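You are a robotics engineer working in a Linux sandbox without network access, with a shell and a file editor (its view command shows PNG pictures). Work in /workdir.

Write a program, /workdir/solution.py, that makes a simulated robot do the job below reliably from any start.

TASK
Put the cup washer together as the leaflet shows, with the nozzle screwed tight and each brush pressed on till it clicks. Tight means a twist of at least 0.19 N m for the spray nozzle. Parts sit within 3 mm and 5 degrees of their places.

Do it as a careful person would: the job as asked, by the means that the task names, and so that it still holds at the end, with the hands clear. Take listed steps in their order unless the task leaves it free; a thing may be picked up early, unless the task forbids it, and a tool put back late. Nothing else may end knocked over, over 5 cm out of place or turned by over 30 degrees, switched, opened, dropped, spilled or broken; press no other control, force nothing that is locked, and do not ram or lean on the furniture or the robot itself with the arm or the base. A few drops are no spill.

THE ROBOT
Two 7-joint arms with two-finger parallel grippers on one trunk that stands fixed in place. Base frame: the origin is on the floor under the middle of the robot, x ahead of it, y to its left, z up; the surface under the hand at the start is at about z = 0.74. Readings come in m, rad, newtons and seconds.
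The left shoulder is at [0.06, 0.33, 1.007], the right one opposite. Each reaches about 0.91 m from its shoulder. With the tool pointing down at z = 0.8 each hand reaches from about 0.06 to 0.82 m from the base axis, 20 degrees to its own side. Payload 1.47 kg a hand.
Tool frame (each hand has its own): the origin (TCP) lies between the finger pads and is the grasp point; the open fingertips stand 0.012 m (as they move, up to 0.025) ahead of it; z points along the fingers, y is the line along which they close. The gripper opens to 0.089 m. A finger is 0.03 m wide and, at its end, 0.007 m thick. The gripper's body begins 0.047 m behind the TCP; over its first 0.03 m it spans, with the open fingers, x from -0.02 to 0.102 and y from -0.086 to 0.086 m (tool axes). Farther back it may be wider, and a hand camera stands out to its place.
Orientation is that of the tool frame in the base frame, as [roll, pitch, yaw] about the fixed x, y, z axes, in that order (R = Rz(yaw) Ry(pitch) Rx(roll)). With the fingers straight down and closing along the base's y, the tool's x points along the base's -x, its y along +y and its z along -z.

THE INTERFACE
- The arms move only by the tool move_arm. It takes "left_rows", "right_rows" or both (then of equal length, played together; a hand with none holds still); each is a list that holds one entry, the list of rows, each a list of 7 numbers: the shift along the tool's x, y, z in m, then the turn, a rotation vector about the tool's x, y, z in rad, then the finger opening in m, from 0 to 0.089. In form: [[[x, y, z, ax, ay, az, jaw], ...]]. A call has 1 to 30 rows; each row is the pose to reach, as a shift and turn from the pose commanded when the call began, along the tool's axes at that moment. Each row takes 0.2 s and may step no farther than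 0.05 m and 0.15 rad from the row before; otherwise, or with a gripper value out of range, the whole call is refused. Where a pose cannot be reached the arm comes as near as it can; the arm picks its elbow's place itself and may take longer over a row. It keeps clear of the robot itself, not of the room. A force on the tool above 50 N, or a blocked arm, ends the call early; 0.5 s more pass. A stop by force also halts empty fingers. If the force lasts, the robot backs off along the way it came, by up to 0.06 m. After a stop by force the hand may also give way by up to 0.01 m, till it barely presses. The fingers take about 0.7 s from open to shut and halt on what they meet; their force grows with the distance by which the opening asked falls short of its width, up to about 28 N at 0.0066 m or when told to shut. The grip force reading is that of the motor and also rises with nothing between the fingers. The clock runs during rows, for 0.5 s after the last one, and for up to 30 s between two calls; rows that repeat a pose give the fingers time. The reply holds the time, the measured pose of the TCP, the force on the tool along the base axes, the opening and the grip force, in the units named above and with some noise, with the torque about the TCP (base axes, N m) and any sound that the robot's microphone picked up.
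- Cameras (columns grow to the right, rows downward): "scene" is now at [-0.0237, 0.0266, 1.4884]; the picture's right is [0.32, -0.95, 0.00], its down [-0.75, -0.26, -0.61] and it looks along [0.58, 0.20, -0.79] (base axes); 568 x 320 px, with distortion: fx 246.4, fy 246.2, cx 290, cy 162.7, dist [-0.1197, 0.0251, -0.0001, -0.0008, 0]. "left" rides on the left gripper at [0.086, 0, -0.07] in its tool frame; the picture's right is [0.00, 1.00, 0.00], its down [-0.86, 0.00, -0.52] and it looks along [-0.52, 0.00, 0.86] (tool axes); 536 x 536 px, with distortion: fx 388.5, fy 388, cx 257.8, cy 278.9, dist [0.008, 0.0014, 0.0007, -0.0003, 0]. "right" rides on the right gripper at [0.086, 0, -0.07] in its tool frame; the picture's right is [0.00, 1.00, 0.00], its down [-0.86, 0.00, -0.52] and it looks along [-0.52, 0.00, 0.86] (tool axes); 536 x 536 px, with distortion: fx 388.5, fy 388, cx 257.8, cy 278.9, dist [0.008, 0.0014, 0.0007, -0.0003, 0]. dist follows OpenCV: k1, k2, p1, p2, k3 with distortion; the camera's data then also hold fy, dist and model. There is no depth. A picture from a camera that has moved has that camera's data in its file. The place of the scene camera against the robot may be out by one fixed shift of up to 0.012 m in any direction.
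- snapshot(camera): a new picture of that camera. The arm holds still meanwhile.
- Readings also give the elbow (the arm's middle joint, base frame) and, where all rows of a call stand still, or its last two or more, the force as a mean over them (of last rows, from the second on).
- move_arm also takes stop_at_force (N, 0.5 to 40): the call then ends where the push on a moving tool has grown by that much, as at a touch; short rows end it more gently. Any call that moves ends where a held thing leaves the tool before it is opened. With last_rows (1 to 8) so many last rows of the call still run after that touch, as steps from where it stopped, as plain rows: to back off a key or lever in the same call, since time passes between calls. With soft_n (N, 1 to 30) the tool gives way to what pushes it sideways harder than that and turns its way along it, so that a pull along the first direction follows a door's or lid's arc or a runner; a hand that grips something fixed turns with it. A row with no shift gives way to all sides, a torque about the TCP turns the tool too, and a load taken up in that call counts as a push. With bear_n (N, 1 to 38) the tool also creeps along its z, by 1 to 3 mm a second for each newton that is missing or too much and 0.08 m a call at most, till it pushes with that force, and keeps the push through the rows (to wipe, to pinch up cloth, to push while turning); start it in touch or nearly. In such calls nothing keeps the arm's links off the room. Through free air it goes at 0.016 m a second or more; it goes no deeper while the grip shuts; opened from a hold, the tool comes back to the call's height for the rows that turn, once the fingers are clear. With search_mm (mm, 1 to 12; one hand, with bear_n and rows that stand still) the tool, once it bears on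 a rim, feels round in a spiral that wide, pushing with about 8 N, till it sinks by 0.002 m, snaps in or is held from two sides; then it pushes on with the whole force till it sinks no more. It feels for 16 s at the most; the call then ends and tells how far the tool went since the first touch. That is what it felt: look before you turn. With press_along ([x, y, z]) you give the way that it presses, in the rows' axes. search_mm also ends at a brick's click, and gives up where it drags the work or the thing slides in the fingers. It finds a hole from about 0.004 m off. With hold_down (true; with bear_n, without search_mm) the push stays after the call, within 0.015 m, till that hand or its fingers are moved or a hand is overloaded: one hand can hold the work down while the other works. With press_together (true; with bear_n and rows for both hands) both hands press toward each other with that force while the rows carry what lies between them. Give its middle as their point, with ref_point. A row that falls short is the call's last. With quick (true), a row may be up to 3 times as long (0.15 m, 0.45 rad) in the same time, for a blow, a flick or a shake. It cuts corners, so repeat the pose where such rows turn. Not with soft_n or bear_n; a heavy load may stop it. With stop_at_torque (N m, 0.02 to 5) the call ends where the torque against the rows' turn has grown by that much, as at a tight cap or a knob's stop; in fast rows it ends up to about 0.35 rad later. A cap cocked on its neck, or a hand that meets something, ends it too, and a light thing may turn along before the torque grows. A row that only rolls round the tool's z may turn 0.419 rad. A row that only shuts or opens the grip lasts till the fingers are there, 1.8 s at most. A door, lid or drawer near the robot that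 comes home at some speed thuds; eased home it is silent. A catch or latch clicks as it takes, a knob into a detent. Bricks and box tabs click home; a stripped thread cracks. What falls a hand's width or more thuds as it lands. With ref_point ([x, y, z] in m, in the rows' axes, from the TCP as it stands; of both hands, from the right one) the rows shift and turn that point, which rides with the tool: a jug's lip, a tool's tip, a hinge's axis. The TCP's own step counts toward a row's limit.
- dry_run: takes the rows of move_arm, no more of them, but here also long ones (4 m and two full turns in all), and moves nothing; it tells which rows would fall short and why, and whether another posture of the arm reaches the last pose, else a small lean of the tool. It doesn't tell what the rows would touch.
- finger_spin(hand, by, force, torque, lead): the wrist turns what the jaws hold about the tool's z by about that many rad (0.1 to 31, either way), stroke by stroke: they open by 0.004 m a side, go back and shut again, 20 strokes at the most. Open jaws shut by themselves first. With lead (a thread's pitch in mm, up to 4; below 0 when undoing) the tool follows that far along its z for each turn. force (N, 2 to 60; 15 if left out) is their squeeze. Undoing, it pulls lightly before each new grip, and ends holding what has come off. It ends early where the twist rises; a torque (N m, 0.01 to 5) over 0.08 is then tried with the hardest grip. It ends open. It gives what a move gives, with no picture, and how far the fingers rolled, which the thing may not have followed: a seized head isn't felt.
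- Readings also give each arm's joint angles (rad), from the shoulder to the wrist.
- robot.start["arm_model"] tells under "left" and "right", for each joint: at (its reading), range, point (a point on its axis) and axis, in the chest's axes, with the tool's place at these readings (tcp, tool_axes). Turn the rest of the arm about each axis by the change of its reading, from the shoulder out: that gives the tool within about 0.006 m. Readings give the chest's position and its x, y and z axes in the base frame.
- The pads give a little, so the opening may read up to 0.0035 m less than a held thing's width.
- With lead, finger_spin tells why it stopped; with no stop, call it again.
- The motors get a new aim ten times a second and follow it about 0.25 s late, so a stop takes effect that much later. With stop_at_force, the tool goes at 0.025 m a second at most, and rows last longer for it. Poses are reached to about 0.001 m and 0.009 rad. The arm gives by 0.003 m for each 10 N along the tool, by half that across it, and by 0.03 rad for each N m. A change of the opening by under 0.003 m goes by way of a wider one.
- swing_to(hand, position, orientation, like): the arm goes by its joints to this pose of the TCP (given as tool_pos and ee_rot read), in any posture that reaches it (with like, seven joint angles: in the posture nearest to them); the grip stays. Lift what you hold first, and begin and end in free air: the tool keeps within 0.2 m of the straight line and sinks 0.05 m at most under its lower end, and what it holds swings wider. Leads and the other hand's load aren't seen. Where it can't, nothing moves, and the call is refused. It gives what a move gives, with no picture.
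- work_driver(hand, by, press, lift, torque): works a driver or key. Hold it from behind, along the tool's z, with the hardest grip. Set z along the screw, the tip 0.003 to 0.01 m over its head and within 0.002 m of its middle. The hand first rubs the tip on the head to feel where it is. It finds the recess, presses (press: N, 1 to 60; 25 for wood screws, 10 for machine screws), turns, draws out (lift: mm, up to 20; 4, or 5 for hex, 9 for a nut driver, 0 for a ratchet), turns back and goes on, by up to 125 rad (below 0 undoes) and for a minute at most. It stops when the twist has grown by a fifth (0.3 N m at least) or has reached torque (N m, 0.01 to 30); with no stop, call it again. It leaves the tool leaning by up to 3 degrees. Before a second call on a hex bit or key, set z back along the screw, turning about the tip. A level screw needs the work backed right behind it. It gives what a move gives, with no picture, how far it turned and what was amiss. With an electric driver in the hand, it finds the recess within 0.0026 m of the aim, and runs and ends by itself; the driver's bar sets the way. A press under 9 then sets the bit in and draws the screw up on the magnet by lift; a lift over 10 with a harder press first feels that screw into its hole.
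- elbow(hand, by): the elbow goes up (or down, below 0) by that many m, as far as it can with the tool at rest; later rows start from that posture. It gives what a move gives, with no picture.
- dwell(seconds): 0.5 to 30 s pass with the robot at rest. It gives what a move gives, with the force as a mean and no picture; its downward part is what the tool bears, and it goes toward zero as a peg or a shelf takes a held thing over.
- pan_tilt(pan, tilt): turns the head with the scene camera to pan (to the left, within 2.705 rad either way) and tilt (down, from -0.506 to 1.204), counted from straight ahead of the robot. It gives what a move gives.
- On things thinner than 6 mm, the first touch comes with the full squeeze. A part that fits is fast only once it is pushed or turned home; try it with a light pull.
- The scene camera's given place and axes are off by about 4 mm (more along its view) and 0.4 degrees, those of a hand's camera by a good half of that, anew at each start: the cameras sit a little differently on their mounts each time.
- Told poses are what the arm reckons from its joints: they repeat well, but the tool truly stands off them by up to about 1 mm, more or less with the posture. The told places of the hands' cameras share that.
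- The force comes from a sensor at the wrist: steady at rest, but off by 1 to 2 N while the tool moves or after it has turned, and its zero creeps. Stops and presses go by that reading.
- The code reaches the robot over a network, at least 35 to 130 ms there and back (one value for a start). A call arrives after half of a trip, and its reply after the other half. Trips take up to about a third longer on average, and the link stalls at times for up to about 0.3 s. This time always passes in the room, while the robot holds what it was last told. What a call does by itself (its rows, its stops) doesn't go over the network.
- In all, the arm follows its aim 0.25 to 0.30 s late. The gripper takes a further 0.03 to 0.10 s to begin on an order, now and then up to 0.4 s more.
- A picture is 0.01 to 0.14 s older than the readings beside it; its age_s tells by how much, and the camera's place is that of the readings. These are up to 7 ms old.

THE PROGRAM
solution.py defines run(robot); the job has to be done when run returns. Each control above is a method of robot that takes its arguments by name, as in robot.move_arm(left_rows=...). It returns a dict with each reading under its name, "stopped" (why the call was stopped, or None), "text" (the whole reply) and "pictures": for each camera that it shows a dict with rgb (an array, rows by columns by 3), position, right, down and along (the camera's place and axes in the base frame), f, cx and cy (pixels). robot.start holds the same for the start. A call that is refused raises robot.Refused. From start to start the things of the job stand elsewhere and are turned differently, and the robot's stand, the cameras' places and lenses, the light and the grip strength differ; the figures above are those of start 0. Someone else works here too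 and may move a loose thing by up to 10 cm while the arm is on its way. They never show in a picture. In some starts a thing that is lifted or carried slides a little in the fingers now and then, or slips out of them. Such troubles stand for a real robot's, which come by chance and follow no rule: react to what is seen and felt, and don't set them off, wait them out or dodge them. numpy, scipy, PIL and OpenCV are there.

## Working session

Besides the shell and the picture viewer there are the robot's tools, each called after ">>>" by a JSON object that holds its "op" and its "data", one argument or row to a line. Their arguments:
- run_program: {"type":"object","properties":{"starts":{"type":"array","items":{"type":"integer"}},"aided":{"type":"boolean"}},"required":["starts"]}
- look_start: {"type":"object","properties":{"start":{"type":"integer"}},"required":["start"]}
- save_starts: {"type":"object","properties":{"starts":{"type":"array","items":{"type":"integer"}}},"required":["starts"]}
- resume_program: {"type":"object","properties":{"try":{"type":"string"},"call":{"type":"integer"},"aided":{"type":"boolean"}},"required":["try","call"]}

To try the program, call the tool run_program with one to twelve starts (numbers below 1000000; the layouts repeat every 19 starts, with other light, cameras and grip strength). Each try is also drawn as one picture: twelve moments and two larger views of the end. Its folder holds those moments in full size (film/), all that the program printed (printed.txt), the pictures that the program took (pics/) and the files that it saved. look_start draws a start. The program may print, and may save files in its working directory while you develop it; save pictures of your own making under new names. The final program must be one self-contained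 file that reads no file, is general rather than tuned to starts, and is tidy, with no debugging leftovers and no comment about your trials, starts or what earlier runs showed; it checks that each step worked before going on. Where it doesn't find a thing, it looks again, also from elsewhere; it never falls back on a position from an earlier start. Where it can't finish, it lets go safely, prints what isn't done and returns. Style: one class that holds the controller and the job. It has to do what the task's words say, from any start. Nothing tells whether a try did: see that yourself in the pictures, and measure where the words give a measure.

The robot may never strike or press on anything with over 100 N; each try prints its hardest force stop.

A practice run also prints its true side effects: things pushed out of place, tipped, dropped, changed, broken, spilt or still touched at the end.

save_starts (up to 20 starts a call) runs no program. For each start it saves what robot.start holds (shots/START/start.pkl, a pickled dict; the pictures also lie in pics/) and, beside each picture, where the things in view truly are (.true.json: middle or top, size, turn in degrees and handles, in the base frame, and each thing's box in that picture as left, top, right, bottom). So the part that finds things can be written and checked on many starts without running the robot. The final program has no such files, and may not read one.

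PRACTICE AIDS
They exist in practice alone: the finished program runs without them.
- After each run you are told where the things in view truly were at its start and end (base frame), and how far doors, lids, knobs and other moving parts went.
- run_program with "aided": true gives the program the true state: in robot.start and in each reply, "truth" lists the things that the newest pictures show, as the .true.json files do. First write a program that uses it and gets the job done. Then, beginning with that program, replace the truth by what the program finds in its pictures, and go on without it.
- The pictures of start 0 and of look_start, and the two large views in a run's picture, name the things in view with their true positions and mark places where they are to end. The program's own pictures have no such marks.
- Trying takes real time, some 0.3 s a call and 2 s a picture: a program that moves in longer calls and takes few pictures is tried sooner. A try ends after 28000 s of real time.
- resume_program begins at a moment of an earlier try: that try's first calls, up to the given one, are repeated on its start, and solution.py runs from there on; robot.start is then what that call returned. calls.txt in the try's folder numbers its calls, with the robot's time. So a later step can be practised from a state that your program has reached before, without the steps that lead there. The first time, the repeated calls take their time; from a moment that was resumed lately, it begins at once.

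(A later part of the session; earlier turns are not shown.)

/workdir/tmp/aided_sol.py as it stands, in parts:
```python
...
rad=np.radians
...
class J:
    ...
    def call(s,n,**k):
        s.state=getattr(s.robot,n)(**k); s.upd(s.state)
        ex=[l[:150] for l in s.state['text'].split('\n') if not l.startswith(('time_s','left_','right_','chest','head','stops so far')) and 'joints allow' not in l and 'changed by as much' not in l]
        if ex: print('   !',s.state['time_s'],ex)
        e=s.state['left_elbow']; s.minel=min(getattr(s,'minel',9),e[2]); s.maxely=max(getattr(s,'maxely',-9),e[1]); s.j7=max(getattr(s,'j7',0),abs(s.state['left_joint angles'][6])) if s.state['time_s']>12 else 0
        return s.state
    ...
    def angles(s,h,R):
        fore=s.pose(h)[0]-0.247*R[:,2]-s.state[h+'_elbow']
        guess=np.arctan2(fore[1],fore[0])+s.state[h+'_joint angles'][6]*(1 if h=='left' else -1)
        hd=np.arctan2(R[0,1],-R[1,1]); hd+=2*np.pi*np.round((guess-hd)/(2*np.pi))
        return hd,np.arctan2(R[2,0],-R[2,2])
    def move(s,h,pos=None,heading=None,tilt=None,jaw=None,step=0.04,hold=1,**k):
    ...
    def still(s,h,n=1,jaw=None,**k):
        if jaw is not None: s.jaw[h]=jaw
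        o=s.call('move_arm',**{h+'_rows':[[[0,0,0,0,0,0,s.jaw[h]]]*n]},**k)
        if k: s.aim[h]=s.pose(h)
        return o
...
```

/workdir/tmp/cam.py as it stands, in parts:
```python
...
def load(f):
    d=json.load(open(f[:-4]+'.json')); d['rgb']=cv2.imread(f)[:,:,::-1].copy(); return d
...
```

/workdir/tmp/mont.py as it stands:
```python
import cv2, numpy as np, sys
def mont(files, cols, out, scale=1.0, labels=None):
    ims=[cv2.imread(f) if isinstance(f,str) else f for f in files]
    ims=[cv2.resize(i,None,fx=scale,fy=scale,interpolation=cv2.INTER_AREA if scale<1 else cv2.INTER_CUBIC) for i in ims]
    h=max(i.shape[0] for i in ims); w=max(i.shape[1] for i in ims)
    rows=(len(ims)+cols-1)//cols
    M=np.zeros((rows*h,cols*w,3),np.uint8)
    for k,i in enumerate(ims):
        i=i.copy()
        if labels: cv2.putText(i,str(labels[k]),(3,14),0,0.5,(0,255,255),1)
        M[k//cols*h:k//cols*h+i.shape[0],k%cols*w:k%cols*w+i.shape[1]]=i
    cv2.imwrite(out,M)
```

View /workdir/tmp/a.png

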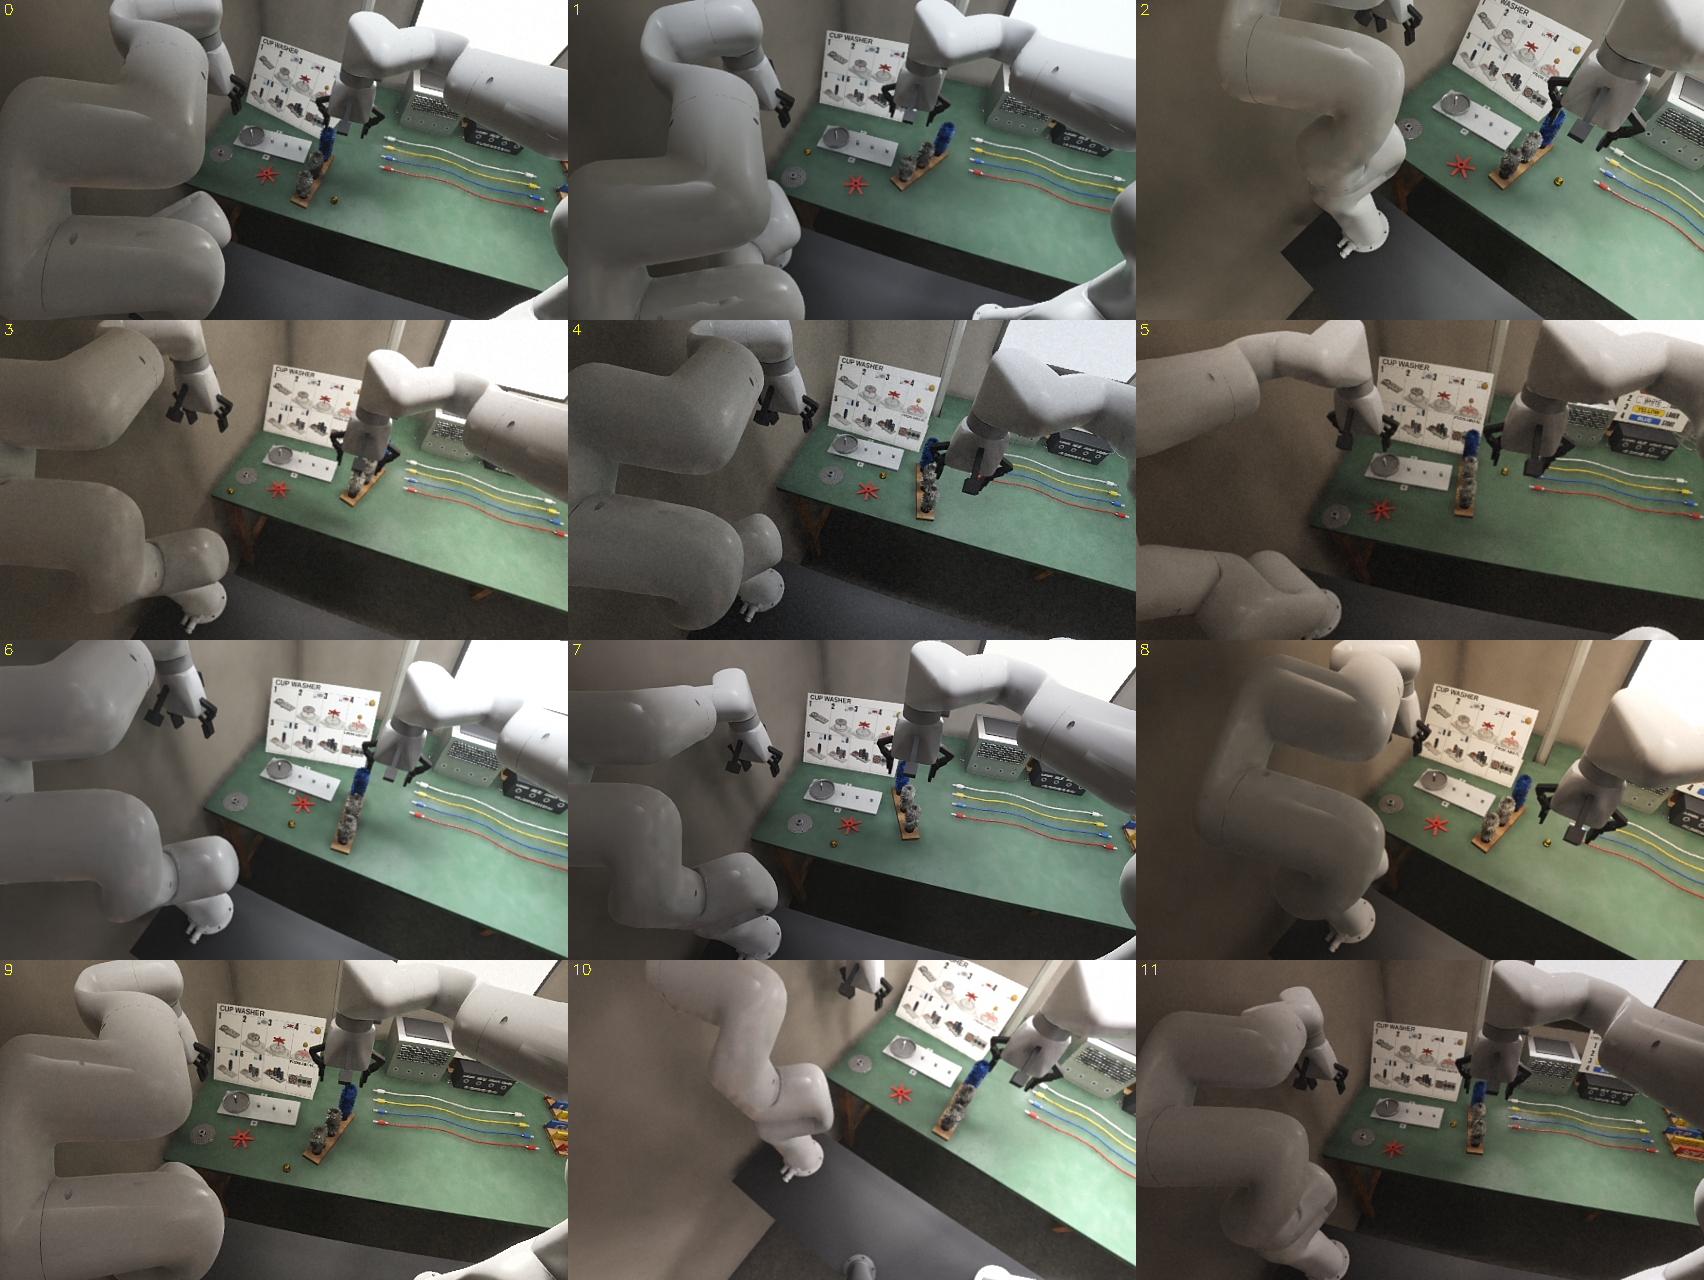

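View /workdir/tmp/b.png

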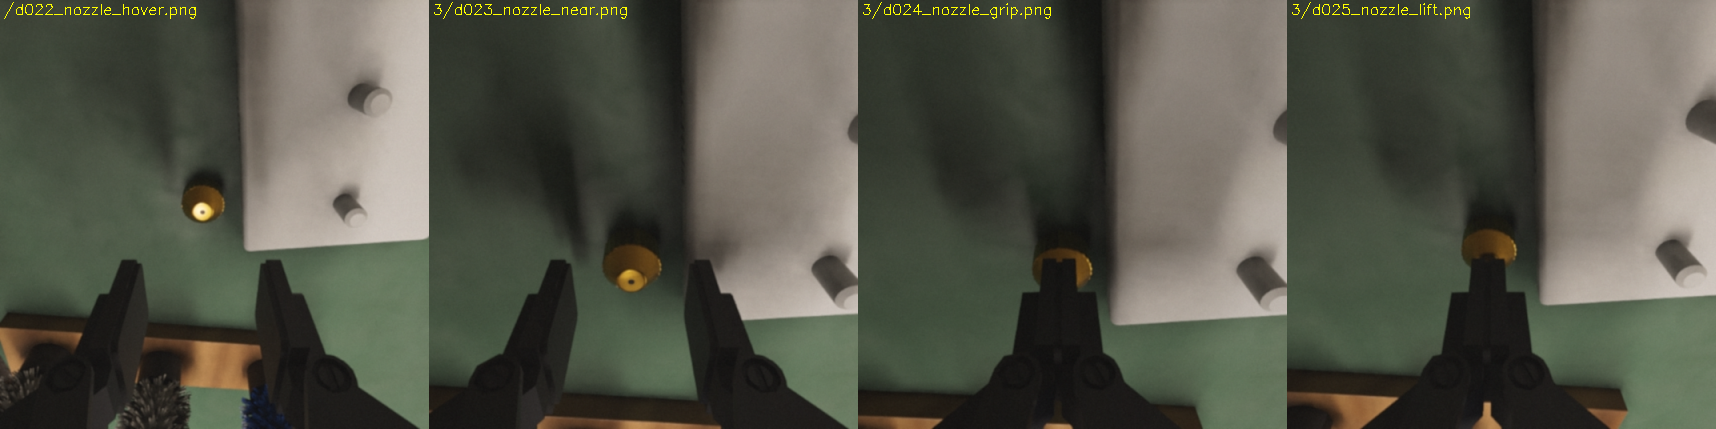

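```bash
cd /workdir && python3 -c "
import pickle,numpy as np
np.set_printoptions(precision=3,suppress=True,linewidth=150)
for i in range(19):
    s=pickle.load(open(f'shots/{i}/start.pkl','rb'))
    print(i,np.round(s['left_tool_pos'],2),np.round(s['left_joint angles'],2),np.round(s['left_elbow'],2),np.round(s['right_tool_pos'],2),round(s['right_joint angles'][6],2),s['head pan, tilt'])
m=s['arm_model']['left']
for k in m: print(k,np.array(m[k]).round(3).tolist())
print(s.keys())
"
for i in 5 7 9 10 11; do echo == $i; grep -B2 "forearm leant" runs/010_start$i/log.txt | grep -v "^--" | grep -v "\['hardest" | cut -c1-110 | head -8; done
cat > tmp/exp1.py <<'EOF'
exec(open('/workdir/tmp/aided_sol.py').read().split('def run(robot):\n    import sys')[0])
EOF
python3 - <<'EOF'
src=open('/workdir/tmp/aided_sol.py').read().split('def run(robot):\n    import sys')[0]
src+='''
class E(J):
    def show(s,tag):
        print(tag,s.state['time_s'],np.round(s.state['left_tool_pos'],3),'q',np.round(s.state['left_joint angles'],2),'el',np.round(s.state['left_elbow'],3))
    def run(s):
        L='left'
        p=s.aim['right'][0]; s.move('right',[p[0],p[1],max(p[2],1.05)],hold=0)
        s.move('right',[0.36,-0.42,1.1],rad(120)*np.sign(s.angles('right',s.aim['right'][1])[0]),0)
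        s.show('start')
        p=s.aim[L][0]; s.move(L,[p[0],min(p[1]-0.04,0.33),1.1],hold=0); s.show('up')
        s.move(L,[0.48,0.28,1.12],rad(90),0); s.show('90')
        s.move(L,[0.48,0.28,1.12],0,rad(20)); s.show('survey')
        s.still(L,20); s.show('still')
        s.move(L,[0.6,0.3,0.95],0,0); s.show('0')
        for hd in (45,90,135,160,135,90,45,0,45,90,45,0,-30,-60,-90,-60,-30,0,90):
            s.move(L,heading=rad(hd)); s.show(str(hd))
        s.call('elbow',hand=L,by=0.2); s.show('elbow up')
        s.move(L,heading=rad(150)); s.show('150')
        s.call('elbow',hand=L,by=-0.03); s.show('elbow down')
        for hd in (90,0,-45,-90,-120,0,90):
            s.move(L,heading=rad(hd)); s.show(str(hd))
        for P in ([0.4,0.35,0.9],[0.4,0.1,0.9],[0.6,0.,0.95],[0.65,0.3,0.9],[0.4,0.35,0.9],[0.65,0.3,0.9]):
            s.move(L,P); s.show('P')
def run(robot):
    import sys
    out=sys.stdout; sys.stdout=open('log.txt','w')
    try: E(robot).run()
    finally:
        sys.stdout.close(); sys.stdout=out
'''
open('/workdir/solution.py','w').write(src)
EOF
```

```text
0 [0.36 0.35 1.1 ] [-0.96 -0.76  0.56  2.15  0.37  1.66  2.64] [-0.01  0.18  1.25] [0.46 0.05 1.03] -2.37 [0.328, 0.916]
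1 [0.29 0.36 1.08] [-0.91 -0.97  0.42  2.36  0.35  1.7   2.52] [-0.06  0.15  1.21] [0.46 0.04 1.02] -2.37 [0.326, 0.977]
2 [0.42 0.51 1.07] [-1.4  -0.37  0.77  2.    0.26  1.42  2.44] [0.08 0.25 1.29] [0.39 0.03 1.09] -2.32 [0.679, 1.005]
3 [0.39 0.43 1.1 ] [-0.64 -0.45  0.26  2.06  0.12  1.52  2.72] [0.   0.27 1.29] [0.46 0.03 1.03] -2.39 [0.379, 0.864]
4 [0.4  0.34 1.08] [-0.88 -0.59  0.62  2.15  0.33  1.5   2.77] [0.   0.21 1.27] [ 0.38 -0.09  1.06] -2.47 [0.325, 0.923]
5 [0.42 0.27 1.03] [ 0.4  -0.4  -0.19  2.24 -0.08  1.29 -2.9 ] [0.   0.36 1.3 ] [ 0.38 -0.08  1.08] -2.46 [0.222, 0.911]
6 [0.35 0.49 1.11] [-0.7  -0.48  0.14  2.08  0.07  1.54  2.57] [-0.    0.27  1.29] [0.51 0.02 1.01] -2.42 [0.454, 0.906]
7 [0.45 0.45 1.  ] [-0.71 -0.26  0.37  2.18  0.1   1.2   2.76] [0.05 0.3  1.3 ] [0.46 0.03 1.08] -2.4 [0.278, 0.857]
8 [0.43 0.39 1.06] [-1.17 -0.52  0.78  2.1   0.36  1.44  2.63] [0.05 0.21 1.28] [ 0.39 -0.04  1.06] -2.43 [0.548, 0.86]
9 [0.39 0.37 1.07] [-1.1  -0.72  0.67  2.19  0.42  1.56  2.57] [0.02 0.17 1.25] [ 0.46 -0.    1.06] -2.44 [0.204, 0.923]
10 [0.5  0.41 1.01] [-0.8  -0.14  0.59  2.04  0.08  1.22  2.9 ] [0.08 0.31 1.3 ] [ 0.46 -0.05  1.03] -2.52 [0.627, 1.101]
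11 [0.46 0.44 1.03] [-1.32 -0.35  0.91  2.05  0.28  1.32  2.63] [0.08 0.25 1.29] [ 0.46 -0.02  1.11] -2.47 [0.225, 0.833]
12 [0.39 0.34 1.09] [-0.91 -0.65  0.6   2.14  0.35  1.57  2.72] [-0.    0.2   1.27] [0.46 0.03 1.01] -2.38 [0.438, 0.948]
13 [0.45 0.46 1.04] [-0.77 -0.26  0.39  2.07  0.1   1.31  2.73] [0.05 0.3  1.3 ] [0.39 0.05 1.05] -2.28 [0.354, 0.901]
14 [0.37 0.38 1.07] [-0.79 -0.63  0.46  2.25  0.26  1.47  2.7 ] [-0.02  0.22  1.27] [ 0.43 -0.49  1.1 ] 2.51 [0.342, 0.874]
15 [0.38 0.38 1.08] [-1.09 -0.72  0.63  2.18  0.4   1.58  2.56] [0.01 0.17 1.25] [ 0.42 -0.5   1.03] 2.47 [0.218, 0.894]
16 [0.41 0.45 1.05] [-0.98 -0.45  0.53  2.18  0.23  1.36  2.6 ] [0.03 0.24 1.29] [ 0.45 -0.43  1.07] 2.68 [0.37, 0.796]
17 [0.48 0.45 1.02] [-1.6  -0.39  1.14  2.02  0.36  1.31  2.55] [0.11 0.24 1.29] [0.46 0.   1.07] -2.42 [0.445, 0.951]
18 [0.36 0.35 1.1 ] [-0.88 -0.73  0.52  2.16  0.34  1.63  2.69] [-0.02  0.19  1.26] [ 0.46 -0.01  1.07] -2.44 [0.415, 0.979]
at [-0.882, -0.726, 0.521, 2.162, 0.338, 1.633, 2.687]
range [[-3.054, 3.054], [-2.025, 2.059], [-3.054, 3.054], [-0.052, 3.159], [-3.054, 3.054], [-1.658, 3.107], [-3.054, 3.054]]
point [[0.06, 0.33, 0.0], [0.06, 0.33, 0.0], [-0.064, 0.18, 0.219], [-0.022, 0.19, 0.249], [0.292, 0.314, 0.343], [0.292, 0.314, 0.343], [0.361, 0.348, 0.246]]
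axis [[0.0, 0.0, -1.0], [-0.772, 0.636, 0.0], [0.422, 0.513, -0.748], [-0.433, 0.839, 0.331], [-0.897, -0.438, -0.062], [-0.439, 0.898, -0.0], [0.001, 0.001, 1.0]]
== 5
round strainer
  plan [-86.   0.] 0.045
   ! 40.2 ['the left forearm leant on something, up to 67 N', 'hardest press of base, trunk or arm so far: 67 
  plan [-93.   0.] 0.074
   ! 47.4 ['the left forearm leant on something, up to 30 N', 'hardest press of base, trunk or arm so far: 67 
   ! 130.8 ['the left forearm leant on something, up to 67 N', 'hardest press of base, trunk or arm so far: 67
   spin 130.8 tcp [0.5748 0.3025 0.8245] w 0.0248 g 28.1 rel [-0.0001  0.0002  0.0165] ([0.575, 0.303, 0.808],
        130.8 tcp [0.5748 0.3025 0.8245] w 0.0248 g 28.1 rel [-0.0001 -0.0003  0.0405] ([0.575, 0.303, 0.784],
== 7
   over 100.6 tcp [0.624  0.3529 0.8398] w 0.0245 g 28.0 rel [ 0.     -0.      0.0158] ([0.624, 0.353, 0.824],
   down 103.7 tcp [0.6246 0.3533 0.8247] w 0.0245 g 28.3 rel [-0.0004  0.0004  0.0157] ([0.625, 0.353, 0.809],
   ! 112.9 ['the left forearm leant on something, up to 75 N', 'hardest press of base, trunk or arm so far: 74
== 9
   spin 134.7 tcp [0.5751 0.3518 0.8217] w 0.0371 g 0.0 rel [-0.0009  0.0007  0.0147] ([0.575, 0.353, 0.807], 
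        134.7 tcp [0.5751 0.3518 0.8217] w 0.0371 g 0.0 rel [-0.0008  0.0007  0.0377] ([0.575, 0.353, 0.784], 
   ! 150.5 ['the left forearm leant on something, up to 50 N', 'hardest press of base, trunk or arm so far: 49
   spin 150.5 tcp [0.5747 0.3519 0.8209] w 0.024 g 28.2 rel [0.0001 0.0009 0.0149] ([0.575, 0.353, 0.806], 59.
        150.5 tcp [0.5747 0.3519 0.8209] w 0.024 g 28.2 rel [0.0002 0.0006 0.0369] ([0.575, 0.353, 0.784], -91
   ! 152.0 ['the left forearm leant on something, up to 62 N', 'hardest press of base, trunk or arm so far: 61
   ! 152.8 ['the left forearm leant on something, up to 37 N', 'hardest press of base, trunk or arm so far: 61
tall brush
== 10
post [0.6245 0.303 ] [('round strainer', [0.474, 0.403, 0.748]), ('rinser star', [0.443, 0.203, 0.748]), ('spr
   ! 20.1 ['the left forearm leant on something, up to 17 N', 'stopped in row 18 (left hand): the arm was bloc
   ! 22.1 ['the left forearm leant on something, up to 51 N', 'hardest press of base, trunk or arm so far: 49 
  plan [-107.   10.] 0.019
   ! 85.8 ['the left forearm leant on something, up to 31 N', 'hardest press of base, trunk or arm so far: 49 
   ! 88.4 ['the left forearm leant on something, up to 6 N', 'hardest press of base, trunk or arm so far: 49 N
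   ! 119.4 ['the left forearm leant on something, up to 76 N', 'hardest press of base, trunk or arm so far: 70
   spin 119.4 tcp [0.625  0.3018 0.826 ] w 0.0242 g 28.3 rel [-0.0007  0.0001  0.018 ] ([0.625, 0.303, 0.808],
== 11
post [0.6745 0.353 ] [('round strainer', [0.515, 0.404, 0.748]), ('rinser star', [0.485, 0.267, 0.748]), ('spr
   ! 23.2 ['the left forearm leant on something, up to 52 N', 'hardest press of base, trunk or arm so far: 52 Traceback (most recent call last):
  File "<string>", line 8, in <module>
    for k in m: print(k,np.array(m[k]).round(3).tolist())
                        ~~~~~~~~~~~~~~~~~~~~^^^
numpy._core._exceptions._UFuncOutputCastingError: Cannot cast ufunc 'multiply' output from dtype('float64') to dtype('bool') with casting rule 'same_kind'
```

>>> {"op": "run_program", "data": {
  "starts": [6],
  "aided": true
}}

```text
start 6: the program ran to its end; ended at 100 s after 42 calls; force stops 0; side effects: none; picture: runs/011_start6/film.png
truly, at the start (base frame, m): round strainer middle [0.423, 0.481, 0.748], turned 73.0 degrees; rinser star middle [0.519, 0.255, 0.748], turned -5.0 degrees; spray nozzle middle [0.419, 0.253, 0.751], turned 69.0 degrees; short brush middle [0.429, 0.074, 0.818], turned 95.0 degrees; tall brush middle [0.604, 0.088, 0.836], turned 95.0 degrees; short brush middle [0.516, 0.081, 0.818], turned 95.0 degrees; brush rest middle [0.516, 0.081, 0.755], turned -85.0 degrees; red line plug middle [0.65, -0.133, 0.748], turned -18.0 degrees; blue line plug middle [0.704, -0.133, 0.748], turned -18.0 degrees; yellow line plug middle [0.758, -0.133, 0.748], turned -18.0 degrees; white line plug middle [0.812, -0.133, 0.748], turned -18.0 degrees
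truly, at the end (base frame, m): round strainer middle [0.423, 0.481, 0.748], turned 73.0 degrees; rinser star middle [0.519, 0.255, 0.748], turned -5.0 degrees; spray nozzle middle [0.419, 0.253, 0.751], turned 69.0 degrees; short brush middle [0.429, 0.074, 0.818], turned 95.0 degrees; tall brush middle [0.604, 0.088, 0.836], turned 95.0 degrees; short brush middle [0.516, 0.081, 0.818], turned 95.0 degrees; cup washer leaflet middle [0.847, 0.329, 0.873], turned -79.0 degrees; brush rest middle [0.516, 0.081, 0.755], turned -85.0 degrees
```

```bash
cd /workdir && cat runs/011_start6/log.txt | cut -c1-200
```

```text
start 4.1 [0.352 0.49  1.112] q [-0.7  -0.48  0.14  2.08  0.07  1.54  2.57] el [-0.004  0.266  1.291]
up 5.8 [0.352 0.33  1.1  ] q [-0.59 -0.69  0.38  2.2   0.24  1.59  2.86] el [-0.053  0.231  1.264]
90 9.2 [0.48 0.28 1.12] q [-0.3  -0.18  0.37  1.78  0.06  1.53  1.63] el [0.06  0.31  1.304]
survey 12.7 [0.48  0.281 1.12 ] q [-0.04 -0.46  0.14  2.15  0.03  1.1   0.09] el [-0.023  0.319  1.293]
still 17.4 [0.48 0.28 1.12] q [-0.04 -0.46  0.14  2.15  0.03  1.1   0.09] el [-0.023  0.319  1.293]
0 19.6 [0.6  0.3  0.95] q [-0.06  0.25  0.13  1.78 -0.04  1.12  0.08] el [0.184 0.331 1.278]
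45 21.9 [0.6   0.3   0.949] q [ 0.01  0.25  0.04  1.78 -0.01  1.12  0.85] el [0.184 0.326 1.278]
90 24.1 [0.6   0.3   0.949] q [ 0.09  0.25 -0.04  1.78  0.01  1.11  1.62] el [0.183 0.321 1.278]
135 26.4 [0.6  0.3  0.95] q [ 0.16  0.25 -0.12  1.78  0.03  1.11  2.39] el [0.182 0.316 1.278]
160 28.1 [0.6  0.3  0.95] q [ 0.2   0.25 -0.16  1.78  0.04  1.11  2.81] el [0.182 0.314 1.278]
135 29.7 [0.6  0.3  0.95] q [ 0.16  0.25 -0.12  1.78  0.04  1.11  2.39] el [0.182 0.316 1.278]
90 32.0 [0.6   0.301 0.949] q [ 0.09  0.25 -0.04  1.78  0.02  1.11  1.61] el [0.183 0.321 1.278]
45 34.3 [0.6   0.3   0.949] q [ 0.03  0.25  0.03  1.78 -0.01  1.12  0.85] el [0.183 0.325 1.278]
0 36.6 [0.6   0.3   0.949] q [-0.04  0.25  0.1   1.78 -0.03  1.12  0.08] el [0.184 0.329 1.278]
45 38.8 [0.6  0.3  0.95] q [ 0.04  0.25  0.02  1.77 -0.    1.12  0.84] el [0.184 0.325 1.278]
90 41.1 [0.6   0.301 0.949] q [ 0.11  0.25 -0.06  1.78  0.02  1.12  1.61] el [0.183 0.32  1.278]
45 43.4 [0.6   0.301 0.949] q [ 0.04  0.25  0.02  1.78 -0.    1.12  0.84] el [0.184 0.324 1.278]
0 45.6 [0.6  0.3  0.95] q [-0.03  0.25  0.09  1.77 -0.03  1.12  0.08] el [0.184 0.329 1.278]
-30 47.5 [0.6  0.3  0.95] q [-0.07  0.25  0.14  1.78 -0.04  1.12 -0.44] el [0.184 0.332 1.278]
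-60 49.4 [0.6  0.3  0.95] q [-0.12  0.25  0.2   1.78 -0.06  1.12 -0.95] el [0.184 0.335 1.278]
-90 51.4 [0.6  0.3  0.95] q [-0.17  0.26  0.25  1.78 -0.07  1.11 -1.46] el [0.183 0.338 1.278]
-60 53.2 [0.6  0.3  0.95] q [-0.12  0.26  0.19  1.78 -0.06  1.12 -0.96] el [0.184 0.334 1.278]
-30 55.1 [0.6   0.3   0.949] q [-0.07  0.26  0.14  1.77 -0.04  1.12 -0.44] el [0.184 0.331 1.277]
0 57.0 [0.6  0.3  0.95] q [-0.02  0.26  0.08  1.77 -0.02  1.12  0.07] el [0.184 0.328 1.277]
90 60.4 [0.6   0.301 0.95 ] q [ 0.12  0.25 -0.08  1.77  0.02  1.12  1.61] el [0.183 0.319 1.278]
   ! 61.4 ['left hand out of reach, approached as far as the arm can: row 1']
elbow up 61.4 [0.6   0.301 0.95 ] q [ 0.12  0.25 -0.08  1.77  0.02  1.12  1.61] el [0.183 0.319 1.278]
150 64.1 [0.6  0.3  0.95] q [ 0.16  0.25 -0.12  1.78  0.04  1.12  2.65] el [0.183 0.316 1.278]
elbow down 65.9 [0.6  0.3  0.95] q [ 1.02  0.51 -1.17  1.76  0.5   1.21  2.33] el [0.186 0.218 1.252]
90 68.5 [0.6  0.3  0.95] q [ 0.87  0.4  -0.95  1.76  0.35  1.17  1.39] el [0.184 0.249 1.265]
0 72.0 [0.6  0.3  0.95] q [ 0.66  0.31 -0.68  1.77  0.22  1.13 -0.09] el [0.182 0.278 1.273]
-45 74.3 [0.6  0.3  0.95] q [ 0.59  0.3  -0.6   1.78  0.18  1.13 -0.86] el [0.182 0.284 1.275]
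-90 76.6 [0.6   0.301 0.95 ] q [ 0.48  0.28 -0.48  1.78  0.14  1.12 -1.61] el [0.182 0.293 1.276]
-120 78.5 [0.6  0.3  0.95] q [ 0.42  0.27 -0.41  1.78  0.12  1.12 -2.12] el [0.182 0.298 1.277]
0 82.7 [0.6  0.3  0.95] q [ 0.68  0.32 -0.72  1.77  0.23  1.14 -0.1 ] el [0.183 0.274 1.273]
90 86.2 [0.6   0.301 0.949] q [ 0.87  0.4  -0.96  1.76  0.35  1.16  1.38] el [0.183 0.249 1.265]
P 88.3 [0.4  0.35 0.9 ] q [ 0.86 -0.55 -0.88  2.57 -0.49  1.    1.91] el [0.009 0.45  1.275]
P 90.5 [0.4 0.1 0.9] q [ 1.21 -0.13 -0.6   2.36 -0.09  0.89  2.24] el [0.09  0.336 1.303]
P 92.6 [0.6   0.    0.949] q [ 0.93  0.66 -0.59  1.26  0.36  1.32  1.93] el [0.212 0.175 1.211]
P 95.2 [0.65  0.3   0.899] q [ 0.59  0.56 -0.68  1.6   0.38  1.12  1.38] el [0.237 0.252 1.233]
P 97.5 [0.4   0.351 0.899] q [ 0.7  -0.47 -0.74  2.58 -0.38  0.95  1.82] el [0.008 0.419 1.286]
P 99.8 [0.651 0.3   0.899] q [ 0.62  0.59 -0.73  1.59  0.42  1.13  1.36] el [0.238 0.245 1.23 ]
```

```bash
cd /workdir && python3 - <<'EOF'
src=open('/workdir/tmp/aided_sol.py').read().split('def run(robot):\n    import sys')[0]
src+='''
class E(J):
    def show(s,tag):
        print(tag,s.state['time_s'],np.round(s.state['left_tool_pos'],4),'q',np.round(s.state['left_joint angles'],3).tolist(),'el',np.round(s.state['left_elbow'],3))
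    def ik(s,j3):
        m=s.robot.start['arm_model']['left']; at=np.array(m['at']); pt=np.array(m['point'])+[0,0,1.007]; ax=np.array(m['axis']); ax/=np.linalg.norm(ax,axis=1)[:,None]
        def fk(q):
            R=np.eye(3); t=np.zeros(3); P=[];A=[]
            for i in range(7):
                P.append(R@pt[i]+t); A.append(R@ax[i])
                Q=Rotation.from_rotvec(ax[i]*(q[i]-at[i])).as_matrix()
                t=t+R@(pt[i]-Q@pt[i]); R=R@Q
            return R@(np.array(m['tcp'])+[0,0,1.007])+t,R@np.array(m['tool_axes']).T,np.array(P),np.array(A)
        p,R=s.aim['left']; q=np.array(s.state['left_joint angles']); q[0]+=q[2]-j3; q[2]=j3
        for it in range(50):
            x,Q,P,A=fk(q); e=np.r_[p-x,0.3*Rotation.from_matrix(R@Q.T).as_rotvec()]
            Jm=np.r_[np.cross(A,x-P).T,0.3*A.T]; Jm[:,2]=0
            q+=Jm.T@np.linalg.solve(Jm@Jm.T+1e-4*np.eye(6),e)
        return q
    def swing(s,j3):
        p,R=s.aim['left']; q=s.ik(j3)
        try: o=s.call('swing_to',hand='left',position=p.tolist(),orientation=Rotation.from_matrix(R).as_euler('xyz').tolist(),like=q.tolist())
        except s.robot.Refused as e: print('refused',e); return False
        s.show('swing %.2f'%j3); return 'leant' not in o['text']
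    def run(s):
        L='left'
        p=s.aim['right'][0]; s.move('right',[p[0],p[1],max(p[2],1.05)],hold=0)
        s.move('right',[0.36,-0.42,1.1],rad(120)*np.sign(s.angles('right',s.aim['right'][1])[0]),0)
        s.show('start')
        p=s.aim[L][0]; s.move(L,[p[0],min(p[1]-0.04,0.33),1.1],hold=0); s.show('up')
        s.move(L,[0.45,0.25,1.12],0,rad(20)); s.show('survey')
        s.swing(0)
        for P,hd,sg in (([0.348,0.4,0.80],-90,-1),([0.43,0.42,0.80],-90,-1),([0.575,0.303,0.86],90,1),([0.675,0.303,0.86],90,1)):
            s.move(L,[0.45,0.3,0.95],rad(hd),0); s.swing(0); s.move(L,P); s.show('P')
            for j in np.arange(0,1.0,0.08):
                if not s.swing(sg*j): break
            s.call('elbow',hand=L,by=0.1); s.show('elbow up')
def run(robot):
    import sys
    out=sys.stdout; sys.stdout=open('log.txt','w')
    try: E(robot).run()
    finally:
        sys.stdout.close(); sys.stdout=out
'''
open('/workdir/solution.py','w').write(src)
EOF
```

```text
(no output)
```

>>> {"op": "run_program", "data": {
  "starts": [5]
}}

```text
start 5: the program ran to its end; ended at 82 s after 61 calls; force stops 0; side effects: none; picture: runs/012_start5/film.png
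truly, at the start (base frame, m): round strainer middle [0.348, 0.4, 0.748], turned 38.0 degrees; rinser star middle [0.401, 0.263, 0.748], turned -6.0 degrees; spray nozzle middle [0.65, -0.12, 0.751], turned -45.0 degrees; short brush middle [0.471, 0.004, 0.818], turned 94.0 degrees; tall brush middle [0.646, 0.015, 0.836], turned 94.0 degrees; short brush middle [0.559, 0.009, 0.818], turned 94.0 degrees; brush rest middle [0.559, 0.009, 0.755], turned -86.0 degrees; red line plug middle [0.6, -0.233, 0.748], turned -18.0 degrees; cup washer leaflet middle [0.814, 0.191, 0.873], turned -94.0 degrees
truly, at the end (base frame, m): round strainer middle [0.348, 0.4, 0.748], turned 38.0 degrees; rinser star middle [0.401, 0.263, 0.748], turned -6.0 degrees; spray nozzle middle [0.65, -0.12, 0.751], turned -45.0 degrees; short brush middle [0.471, 0.004, 0.818], turned 94.0 degrees; tall brush middle [0.646, 0.015, 0.836], turned 94.0 degrees; short brush middle [0.559, 0.009, 0.818], turned 94.0 degrees; cup washer leaflet middle [0.814, 0.191, 0.873], turned -94.0 degrees; brush rest middle [0.559, 0.009, 0.755], turned -86.0 degrees
```

```bash
cd /workdir && cat $(ls -d runs/* | tail -1)/log.txt | grep -v "\['hardest press[^,]*\]" | cut -c1-200
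```

```text
start 3.5 [0.419  0.266  1.0299] q [0.398, -0.396, -0.188, 2.241, -0.073, 1.288, -2.896] el [0.004 0.364 1.297]
up 4.7 [0.4195 0.226  1.0996] q [0.438, -0.351, -0.126, 2.009, -0.044, 1.478, -2.817] el [0.016 0.358 1.3  ]
survey 11.2 [0.4501 0.2498 1.1202] q [-0.122, -0.564, 0.271, 2.211, 0.108, 1.129, 0.103] el [-0.051  0.302  1.282]
swing 0.00 12.4 [0.4501 0.2504 1.1196] q [0.23, -0.536, 0.01, 2.213, -0.084, 1.126, 0.262] el [-0.042  0.353  1.286]
swing 0.00 17.2 [0.45   0.2997 0.9496] q [0.089, -0.243, -0.012, 2.346, 0.0, 1.037, -1.492] el [0.041 0.332 1.304]
P 19.2 [0.3475 0.4    0.7998] q [-0.049, -0.246, -0.213, 2.855, -0.098, 0.527, -1.74] el [0.038 0.34  1.304]
swing -0.00 20.4 [0.3478 0.4    0.8   ] q [-0.225, -0.241, -0.016, 2.855, -0.003, 0.527, -1.806] el [0.041 0.327 1.304]
swing -0.08 21.3 [0.3478 0.3999 0.8   ] q [-0.223, -0.241, -0.017, 2.855, -0.003, 0.527, -1.806] el [0.041 0.327 1.304]
swing -0.16 22.3 [0.3479 0.3998 0.8   ] q [-0.115, -0.243, -0.136, 2.855, -0.061, 0.527, -1.765] el [0.039 0.335 1.304]
swing -0.24 23.2 [0.3478 0.3999 0.8   ] q [-0.054, -0.244, -0.208, 2.855, -0.096, 0.529, -1.742] el [0.038 0.34  1.304]
swing -0.32 24.1 [0.3479 0.3998 0.8001] q [0.009, -0.248, -0.276, 2.854, -0.129, 0.531, -1.717] el [0.037 0.344 1.303]
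swing -0.40 25.1 [0.3479 0.4    0.8001] q [0.113, -0.257, -0.394, 2.852, -0.19, 0.534, -1.674] el [0.035 0.353 1.303]
swing -0.48 26.0 [0.3478 0.3998 0.8001] q [0.159, -0.262, -0.443, 2.852, -0.215, 0.538, -1.656] el [0.034 0.357 1.302]
   ! 27.1 ['the left forearm leant on something, up to 12 N', 'stopped (left hand): the arm was blocked (forearm on something outside); the commanded pose is now the measured one']
swing -0.56 27.1 [0.3477 0.3997 0.8   ] q [0.215, -0.269, -0.508, 2.85, -0.251, 0.541, -1.63] el [0.032 0.362 1.302]
   ! 28.0 ['left hand out of reach, approached as far as the arm can: row 1']
elbow up 28.0 [0.3475 0.3996 0.7999] q [0.215, -0.271, -0.508, 2.852, -0.25, 0.541, -1.63] el [0.032 0.362 1.302]
swing 0.00 31.2 [0.4499 0.2996 0.9495] q [0.138, -0.243, -0.058, 2.347, -0.012, 1.037, -1.482] el [0.041 0.336 1.304]
P 33.1 [0.4298 0.4202 0.8001] q [0.009, 0.024, -0.248, 2.567, 0.016, 0.55, -1.822] el [0.118 0.342 1.299]
swing -0.00 34.1 [0.43   0.4199 0.8002] q [0.009, 0.024, -0.248, 2.567, 0.016, 0.55, -1.82] el [0.118 0.342 1.299]
swing -0.08 35.1 [0.43   0.4199 0.8002] q [0.009, 0.024, -0.248, 2.567, 0.016, 0.55, -1.82] el [0.118 0.342 1.299]
swing -0.16 36.1 [0.43   0.4199 0.8002] q [0.009, 0.024, -0.248, 2.567, 0.016, 0.55, -1.82] el [0.118 0.342 1.299]
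swing -0.24 37.0 [0.43   0.4199 0.8002] q [0.009, 0.024, -0.248, 2.567, 0.016, 0.55, -1.82] el [0.118 0.342 1.299]
swing -0.32 38.0 [0.43   0.4199 0.8002] q [0.009, 0.024, -0.248, 2.567, 0.016, 0.55, -1.82] el [0.118 0.342 1.299]
swing -0.40 38.9 [0.43   0.4199 0.8002] q [0.009, 0.024, -0.248, 2.567, 0.016, 0.55, -1.82] el [0.118 0.342 1.299]
swing -0.48 40.0 [0.43   0.4199 0.8002] q [0.009, 0.024, -0.248, 2.567, 0.016, 0.55, -1.82] el [0.118 0.342 1.299]
swing -0.56 41.2 [0.43   0.4199 0.8002] q [0.009, 0.024, -0.248, 2.567, 0.016, 0.55, -1.82] el [0.118 0.342 1.299]
swing -0.64 42.5 [0.43   0.4199 0.8002] q [0.009, 0.024, -0.248, 2.567, 0.016, 0.55, -1.82] el [0.118 0.342 1.299]
swing -0.72 43.8 [0.43   0.4199 0.8001] q [0.428, 0.031, -0.663, 2.567, 0.042, 0.55, -1.84] el [0.12  0.338 1.299]
swing -0.80 44.7 [0.43 0.42 0.8 ] q [0.426, 0.031, -0.66, 2.567, 0.04, 0.55, -1.84] el [0.12  0.338 1.299]
swing -0.88 45.6 [0.43   0.42   0.8001] q [0.426, 0.031, -0.66, 2.567, 0.04, 0.55, -1.84] el [0.12  0.338 1.299]
swing -0.96 46.8 [0.43 0.42 0.8 ] q [0.426, 0.031, -0.66, 2.567, 0.04, 0.55, -1.84] el [0.12  0.338 1.299]
   ! 47.7 ['left hand out of reach, approached as far as the arm can: row 1']
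elbow up 47.7 [0.43 0.42 0.8 ] q [0.426, 0.031, -0.66, 2.567, 0.04, 0.55, -1.84] el [0.12  0.338 1.299]
swing 0.00 55.3 [0.4497 0.3    0.9498] q [0.068, -0.244, 0.007, 2.349, 0.003, 1.033, 1.644] el [0.04  0.331 1.304]
P 56.9 [0.5755 0.303  0.8598] q [0.056, 0.279, -0.003, 2.011, 0.003, 0.85, 1.62] el [0.191 0.323 1.274]
swing 0.00 57.8 [0.5751 0.3028 0.86  ] q [0.056, 0.278, -0.003, 2.014, 0.003, 0.848, 1.62] el [0.191 0.323 1.274]
swing 0.08 58.7 [0.5751 0.3026 0.8599] q [-0.016, 0.279, 0.072, 2.014, -0.024, 0.848, 1.641] el [0.191 0.328 1.274]
swing 0.16 59.6 [0.5751 0.3024 0.86  ] q [-0.082, 0.281, 0.143, 2.014, -0.051, 0.848, 1.658] el [0.191 0.333 1.274]
swing 0.24 60.6 [0.575  0.3028 0.8599] q [-0.136, 0.283, 0.199, 2.014, -0.072, 0.85, 1.674] el [0.192 0.337 1.274]
swing 0.32 61.5 [0.5751 0.3026 0.8599] q [-0.202, 0.288, 0.271, 2.012, -0.099, 0.852, 1.693] el [0.192 0.343 1.274]
swing 0.40 62.4 [0.575  0.3028 0.86  ] q [-0.253, 0.293, 0.325, 2.012, -0.12, 0.853, 1.709] el [0.192 0.347 1.273]
swing 0.48 63.4 [0.575  0.3026 0.8599] q [-0.365, 0.305, 0.443, 2.012, -0.169, 0.857, 1.744] el [0.193 0.357 1.272]
swing 0.56 64.4 [0.5751 0.3029 0.86  ] q [-0.475, 0.325, 0.562, 2.009, -0.223, 0.866, 1.78] el [0.194 0.367 1.27 ]
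swing 0.64 65.2 [0.5751 0.3028 0.86  ] q [-0.473, 0.325, 0.56, 2.009, -0.223, 0.866, 1.78] el [0.194 0.367 1.27 ]
   ! 66.3 ['the left forearm leant on something, up to 14 N', 'stopped (left hand): the arm was blocked (forearm on something outside); the commanded pose is now the measured one']
swing 0.72 66.3 [0.5751 0.3028 0.8601] q [-0.527, 0.337, 0.62, 2.007, -0.253, 0.869, 1.801] el [0.194 0.373 1.269]
   ! 67.2 ['left hand out of reach, approached as far as the arm can: row 1']
elbow up 67.2 [0.5751 0.3027 0.86  ] q [-0.527, 0.337, 0.62, 2.007, -0.253, 0.871, 1.801] el [0.194 0.373 1.269]
swing 0.00 70.4 [0.4498 0.3001 0.9494] q [0.065, -0.244, 0.01, 2.351, 0.005, 1.033, 1.641] el [0.04  0.331 1.304]
P 72.6 [0.6746 0.3033 0.8591] q [0.045, 0.592, -0.005, 1.536, 0.005, 1.012, 1.609] el [0.267 0.321 1.221]
swing 0.00 73.5 [0.6747 0.3033 0.8596] q [0.045, 0.59, -0.003, 1.536, 0.005, 1.012, 1.609] el [0.267 0.321 1.221]
swing 0.08 74.4 [0.6748 0.303  0.8595] q [0.009, 0.592, 0.045, 1.534, -0.028, 1.014, 1.628] el [0.267 0.326 1.221]
swing 0.16 76.2 [0.6748 0.303  0.8604] q [-0.091, 0.597, 0.173, 1.532, -0.112, 1.018, 1.679] el [0.267 0.34  1.22 ]
swing 0.24 77.2 [0.6747 0.3032 0.86  ] q [-0.122, 0.602, 0.213, 1.532, -0.14, 1.021, 1.696] el [0.268 0.344 1.219]
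swing 0.32 78.9 [0.6749 0.3028 0.8593] q [-0.199, 0.614, 0.312, 1.531, -0.208, 1.026, 1.737] el [0.269 0.356 1.217]
swing 0.40 79.8 [0.6749 0.3026 0.8593] q [-0.234, 0.623, 0.36, 1.529, -0.239, 1.031, 1.756] el [0.269 0.361 1.216]
   ! 80.8 ['the left forearm leant on something, up to 43 N', 'hardest press of base, trunk or arm so far: 43 N']
swing 0.48 80.8 [0.6756 0.295  0.8661] q [-0.335, 0.644, 0.51, 1.524, -0.346, 1.051, 1.817] el [0.269 0.376 1.214]
   ! 81.9 ['left hand out of reach, approached as far as the arm can: row 1', 'the left forearm leant on something, up to 44 N', 'hardest press of base, trunk or arm so far: 44 N']
elbow up 81.9 [0.675  0.3031 0.8592] q [-0.22, 0.62, 0.34, 1.529, -0.225, 1.03, 1.747] el [0.269 0.359 1.217]
```

```bash
cd /workdir && cp tmp/aided_sol.py solution.py && python3 -c "
import sys,glob,json; sys.path.insert(0,'tmp')
from mont import *
f=[]
for i in (0,2,5,8,10,11):
    f+=sorted(glob.glob(f'runs/010_start{i}/d00[23]*.png'))
mont([cv2.imread(x)[::-1,::-1] for x in f],4,'tmp/a.png',0.8,[x[9:23] for x in f])
"
```

```text
(no output)
```

View /workdir/tmp/a.png

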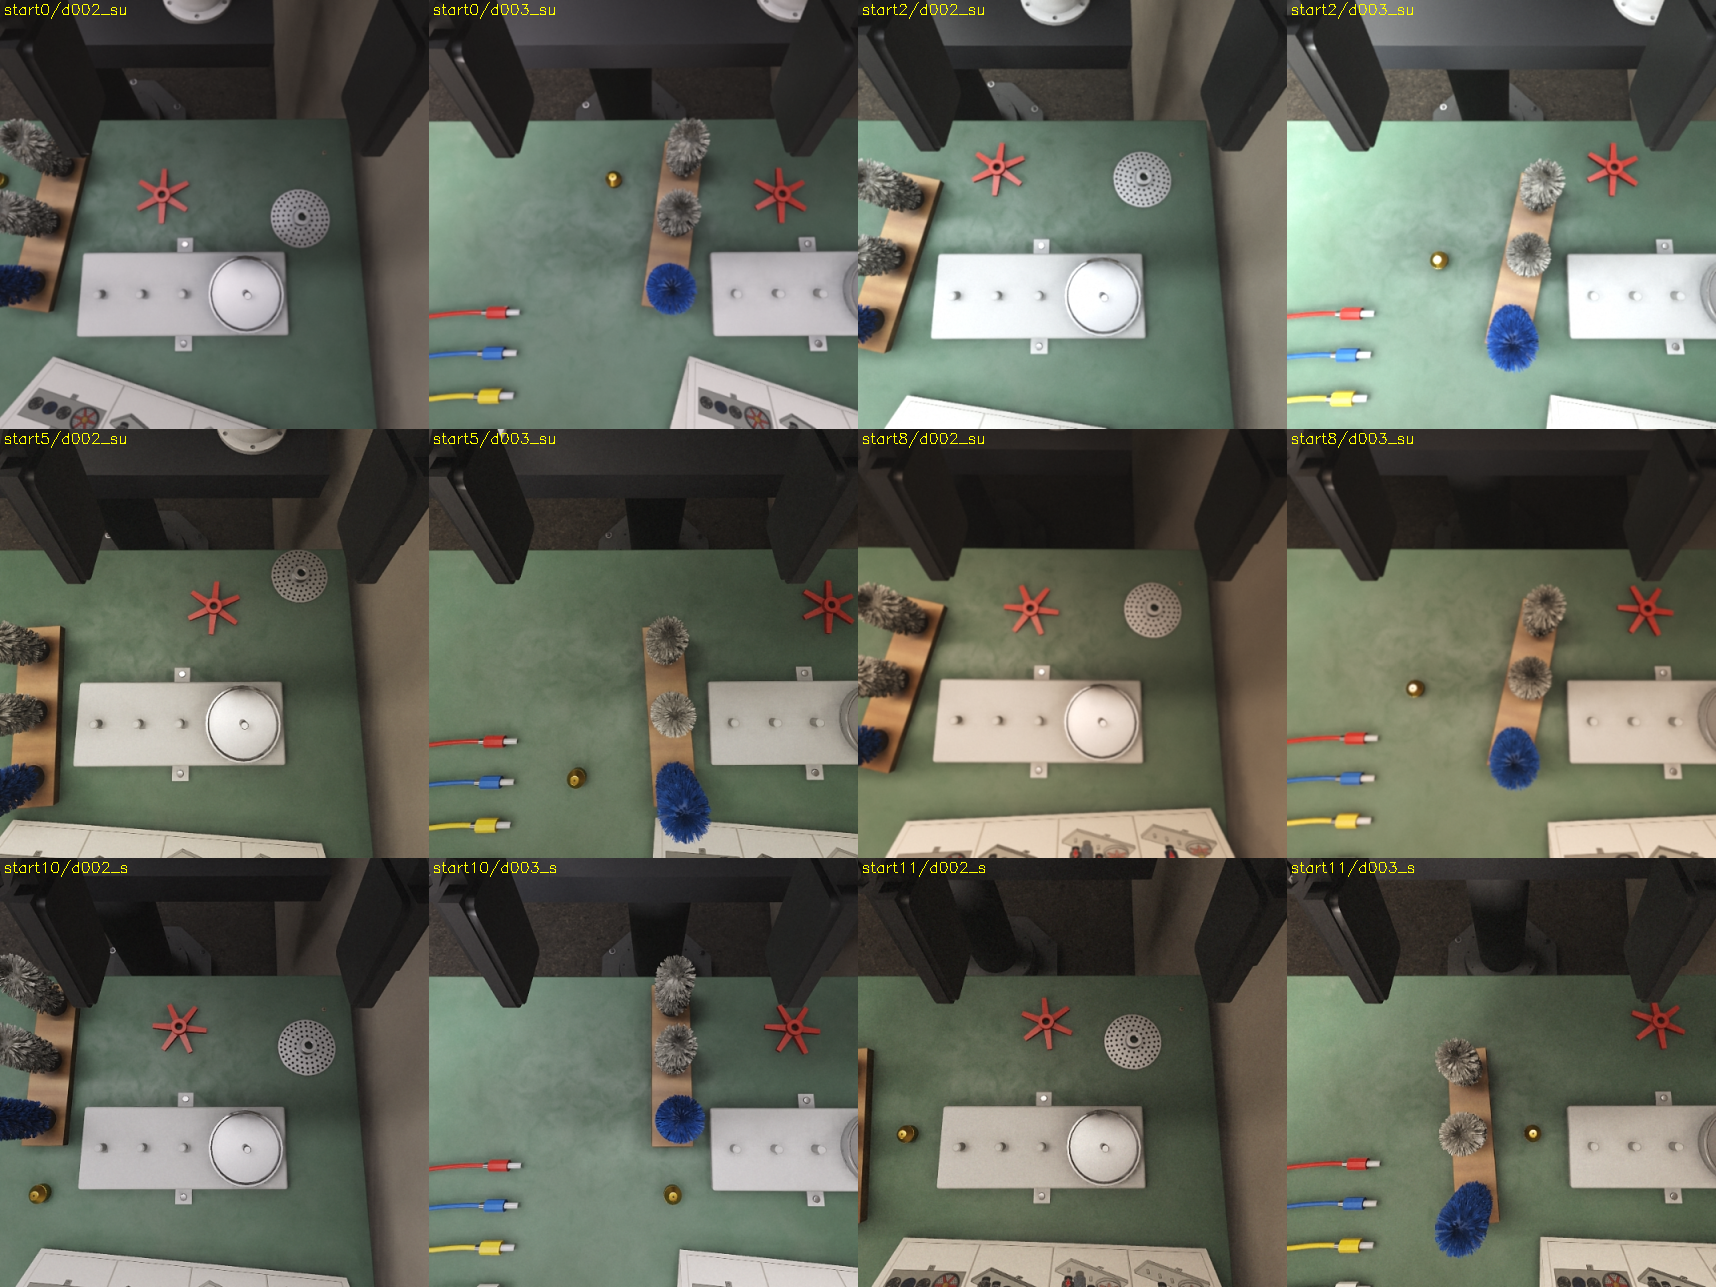

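```bash
cd /workdir && python3 -c "
import sys,glob,json; sys.path.insert(0,'tmp')
from mont import *
f=sorted(glob.glob(f'runs/010_start8/d0*.png'))
f=[x for x in f if 'survey' not in x]
mont([cv2.imread(x) for x in f[:24]],6,'tmp/a.png',0.6,[x[16:-4] for x in f])
mont([cv2.imread(x) for x in f[24:]],6,'tmp/b.png',0.6,[x[16:-4] for x in f[24:]])
"
```

```text
Traceback (most recent call last):
  File "<string>", line 7, in <module>
    mont([cv2.imread(x) for x in f[24:]],6,'tmp/b.png',0.6,[x[16:-4] for x in f[24:]])
    ~~~~^^^^^^^^^^^^^^^^^^^^^^^^^^^^^^^^^^^^^^^^^^^^^^^^^^^^^^^^^^^^^^^^^^^^^^^^^^^^^^
  File "/workdir/tmp/mont.py", line 5, in mont
    h=max(i.shape[0] for i in ims); w=max(i.shape[1] for i in ims)
ValueError: max() iterable argument is empty
```

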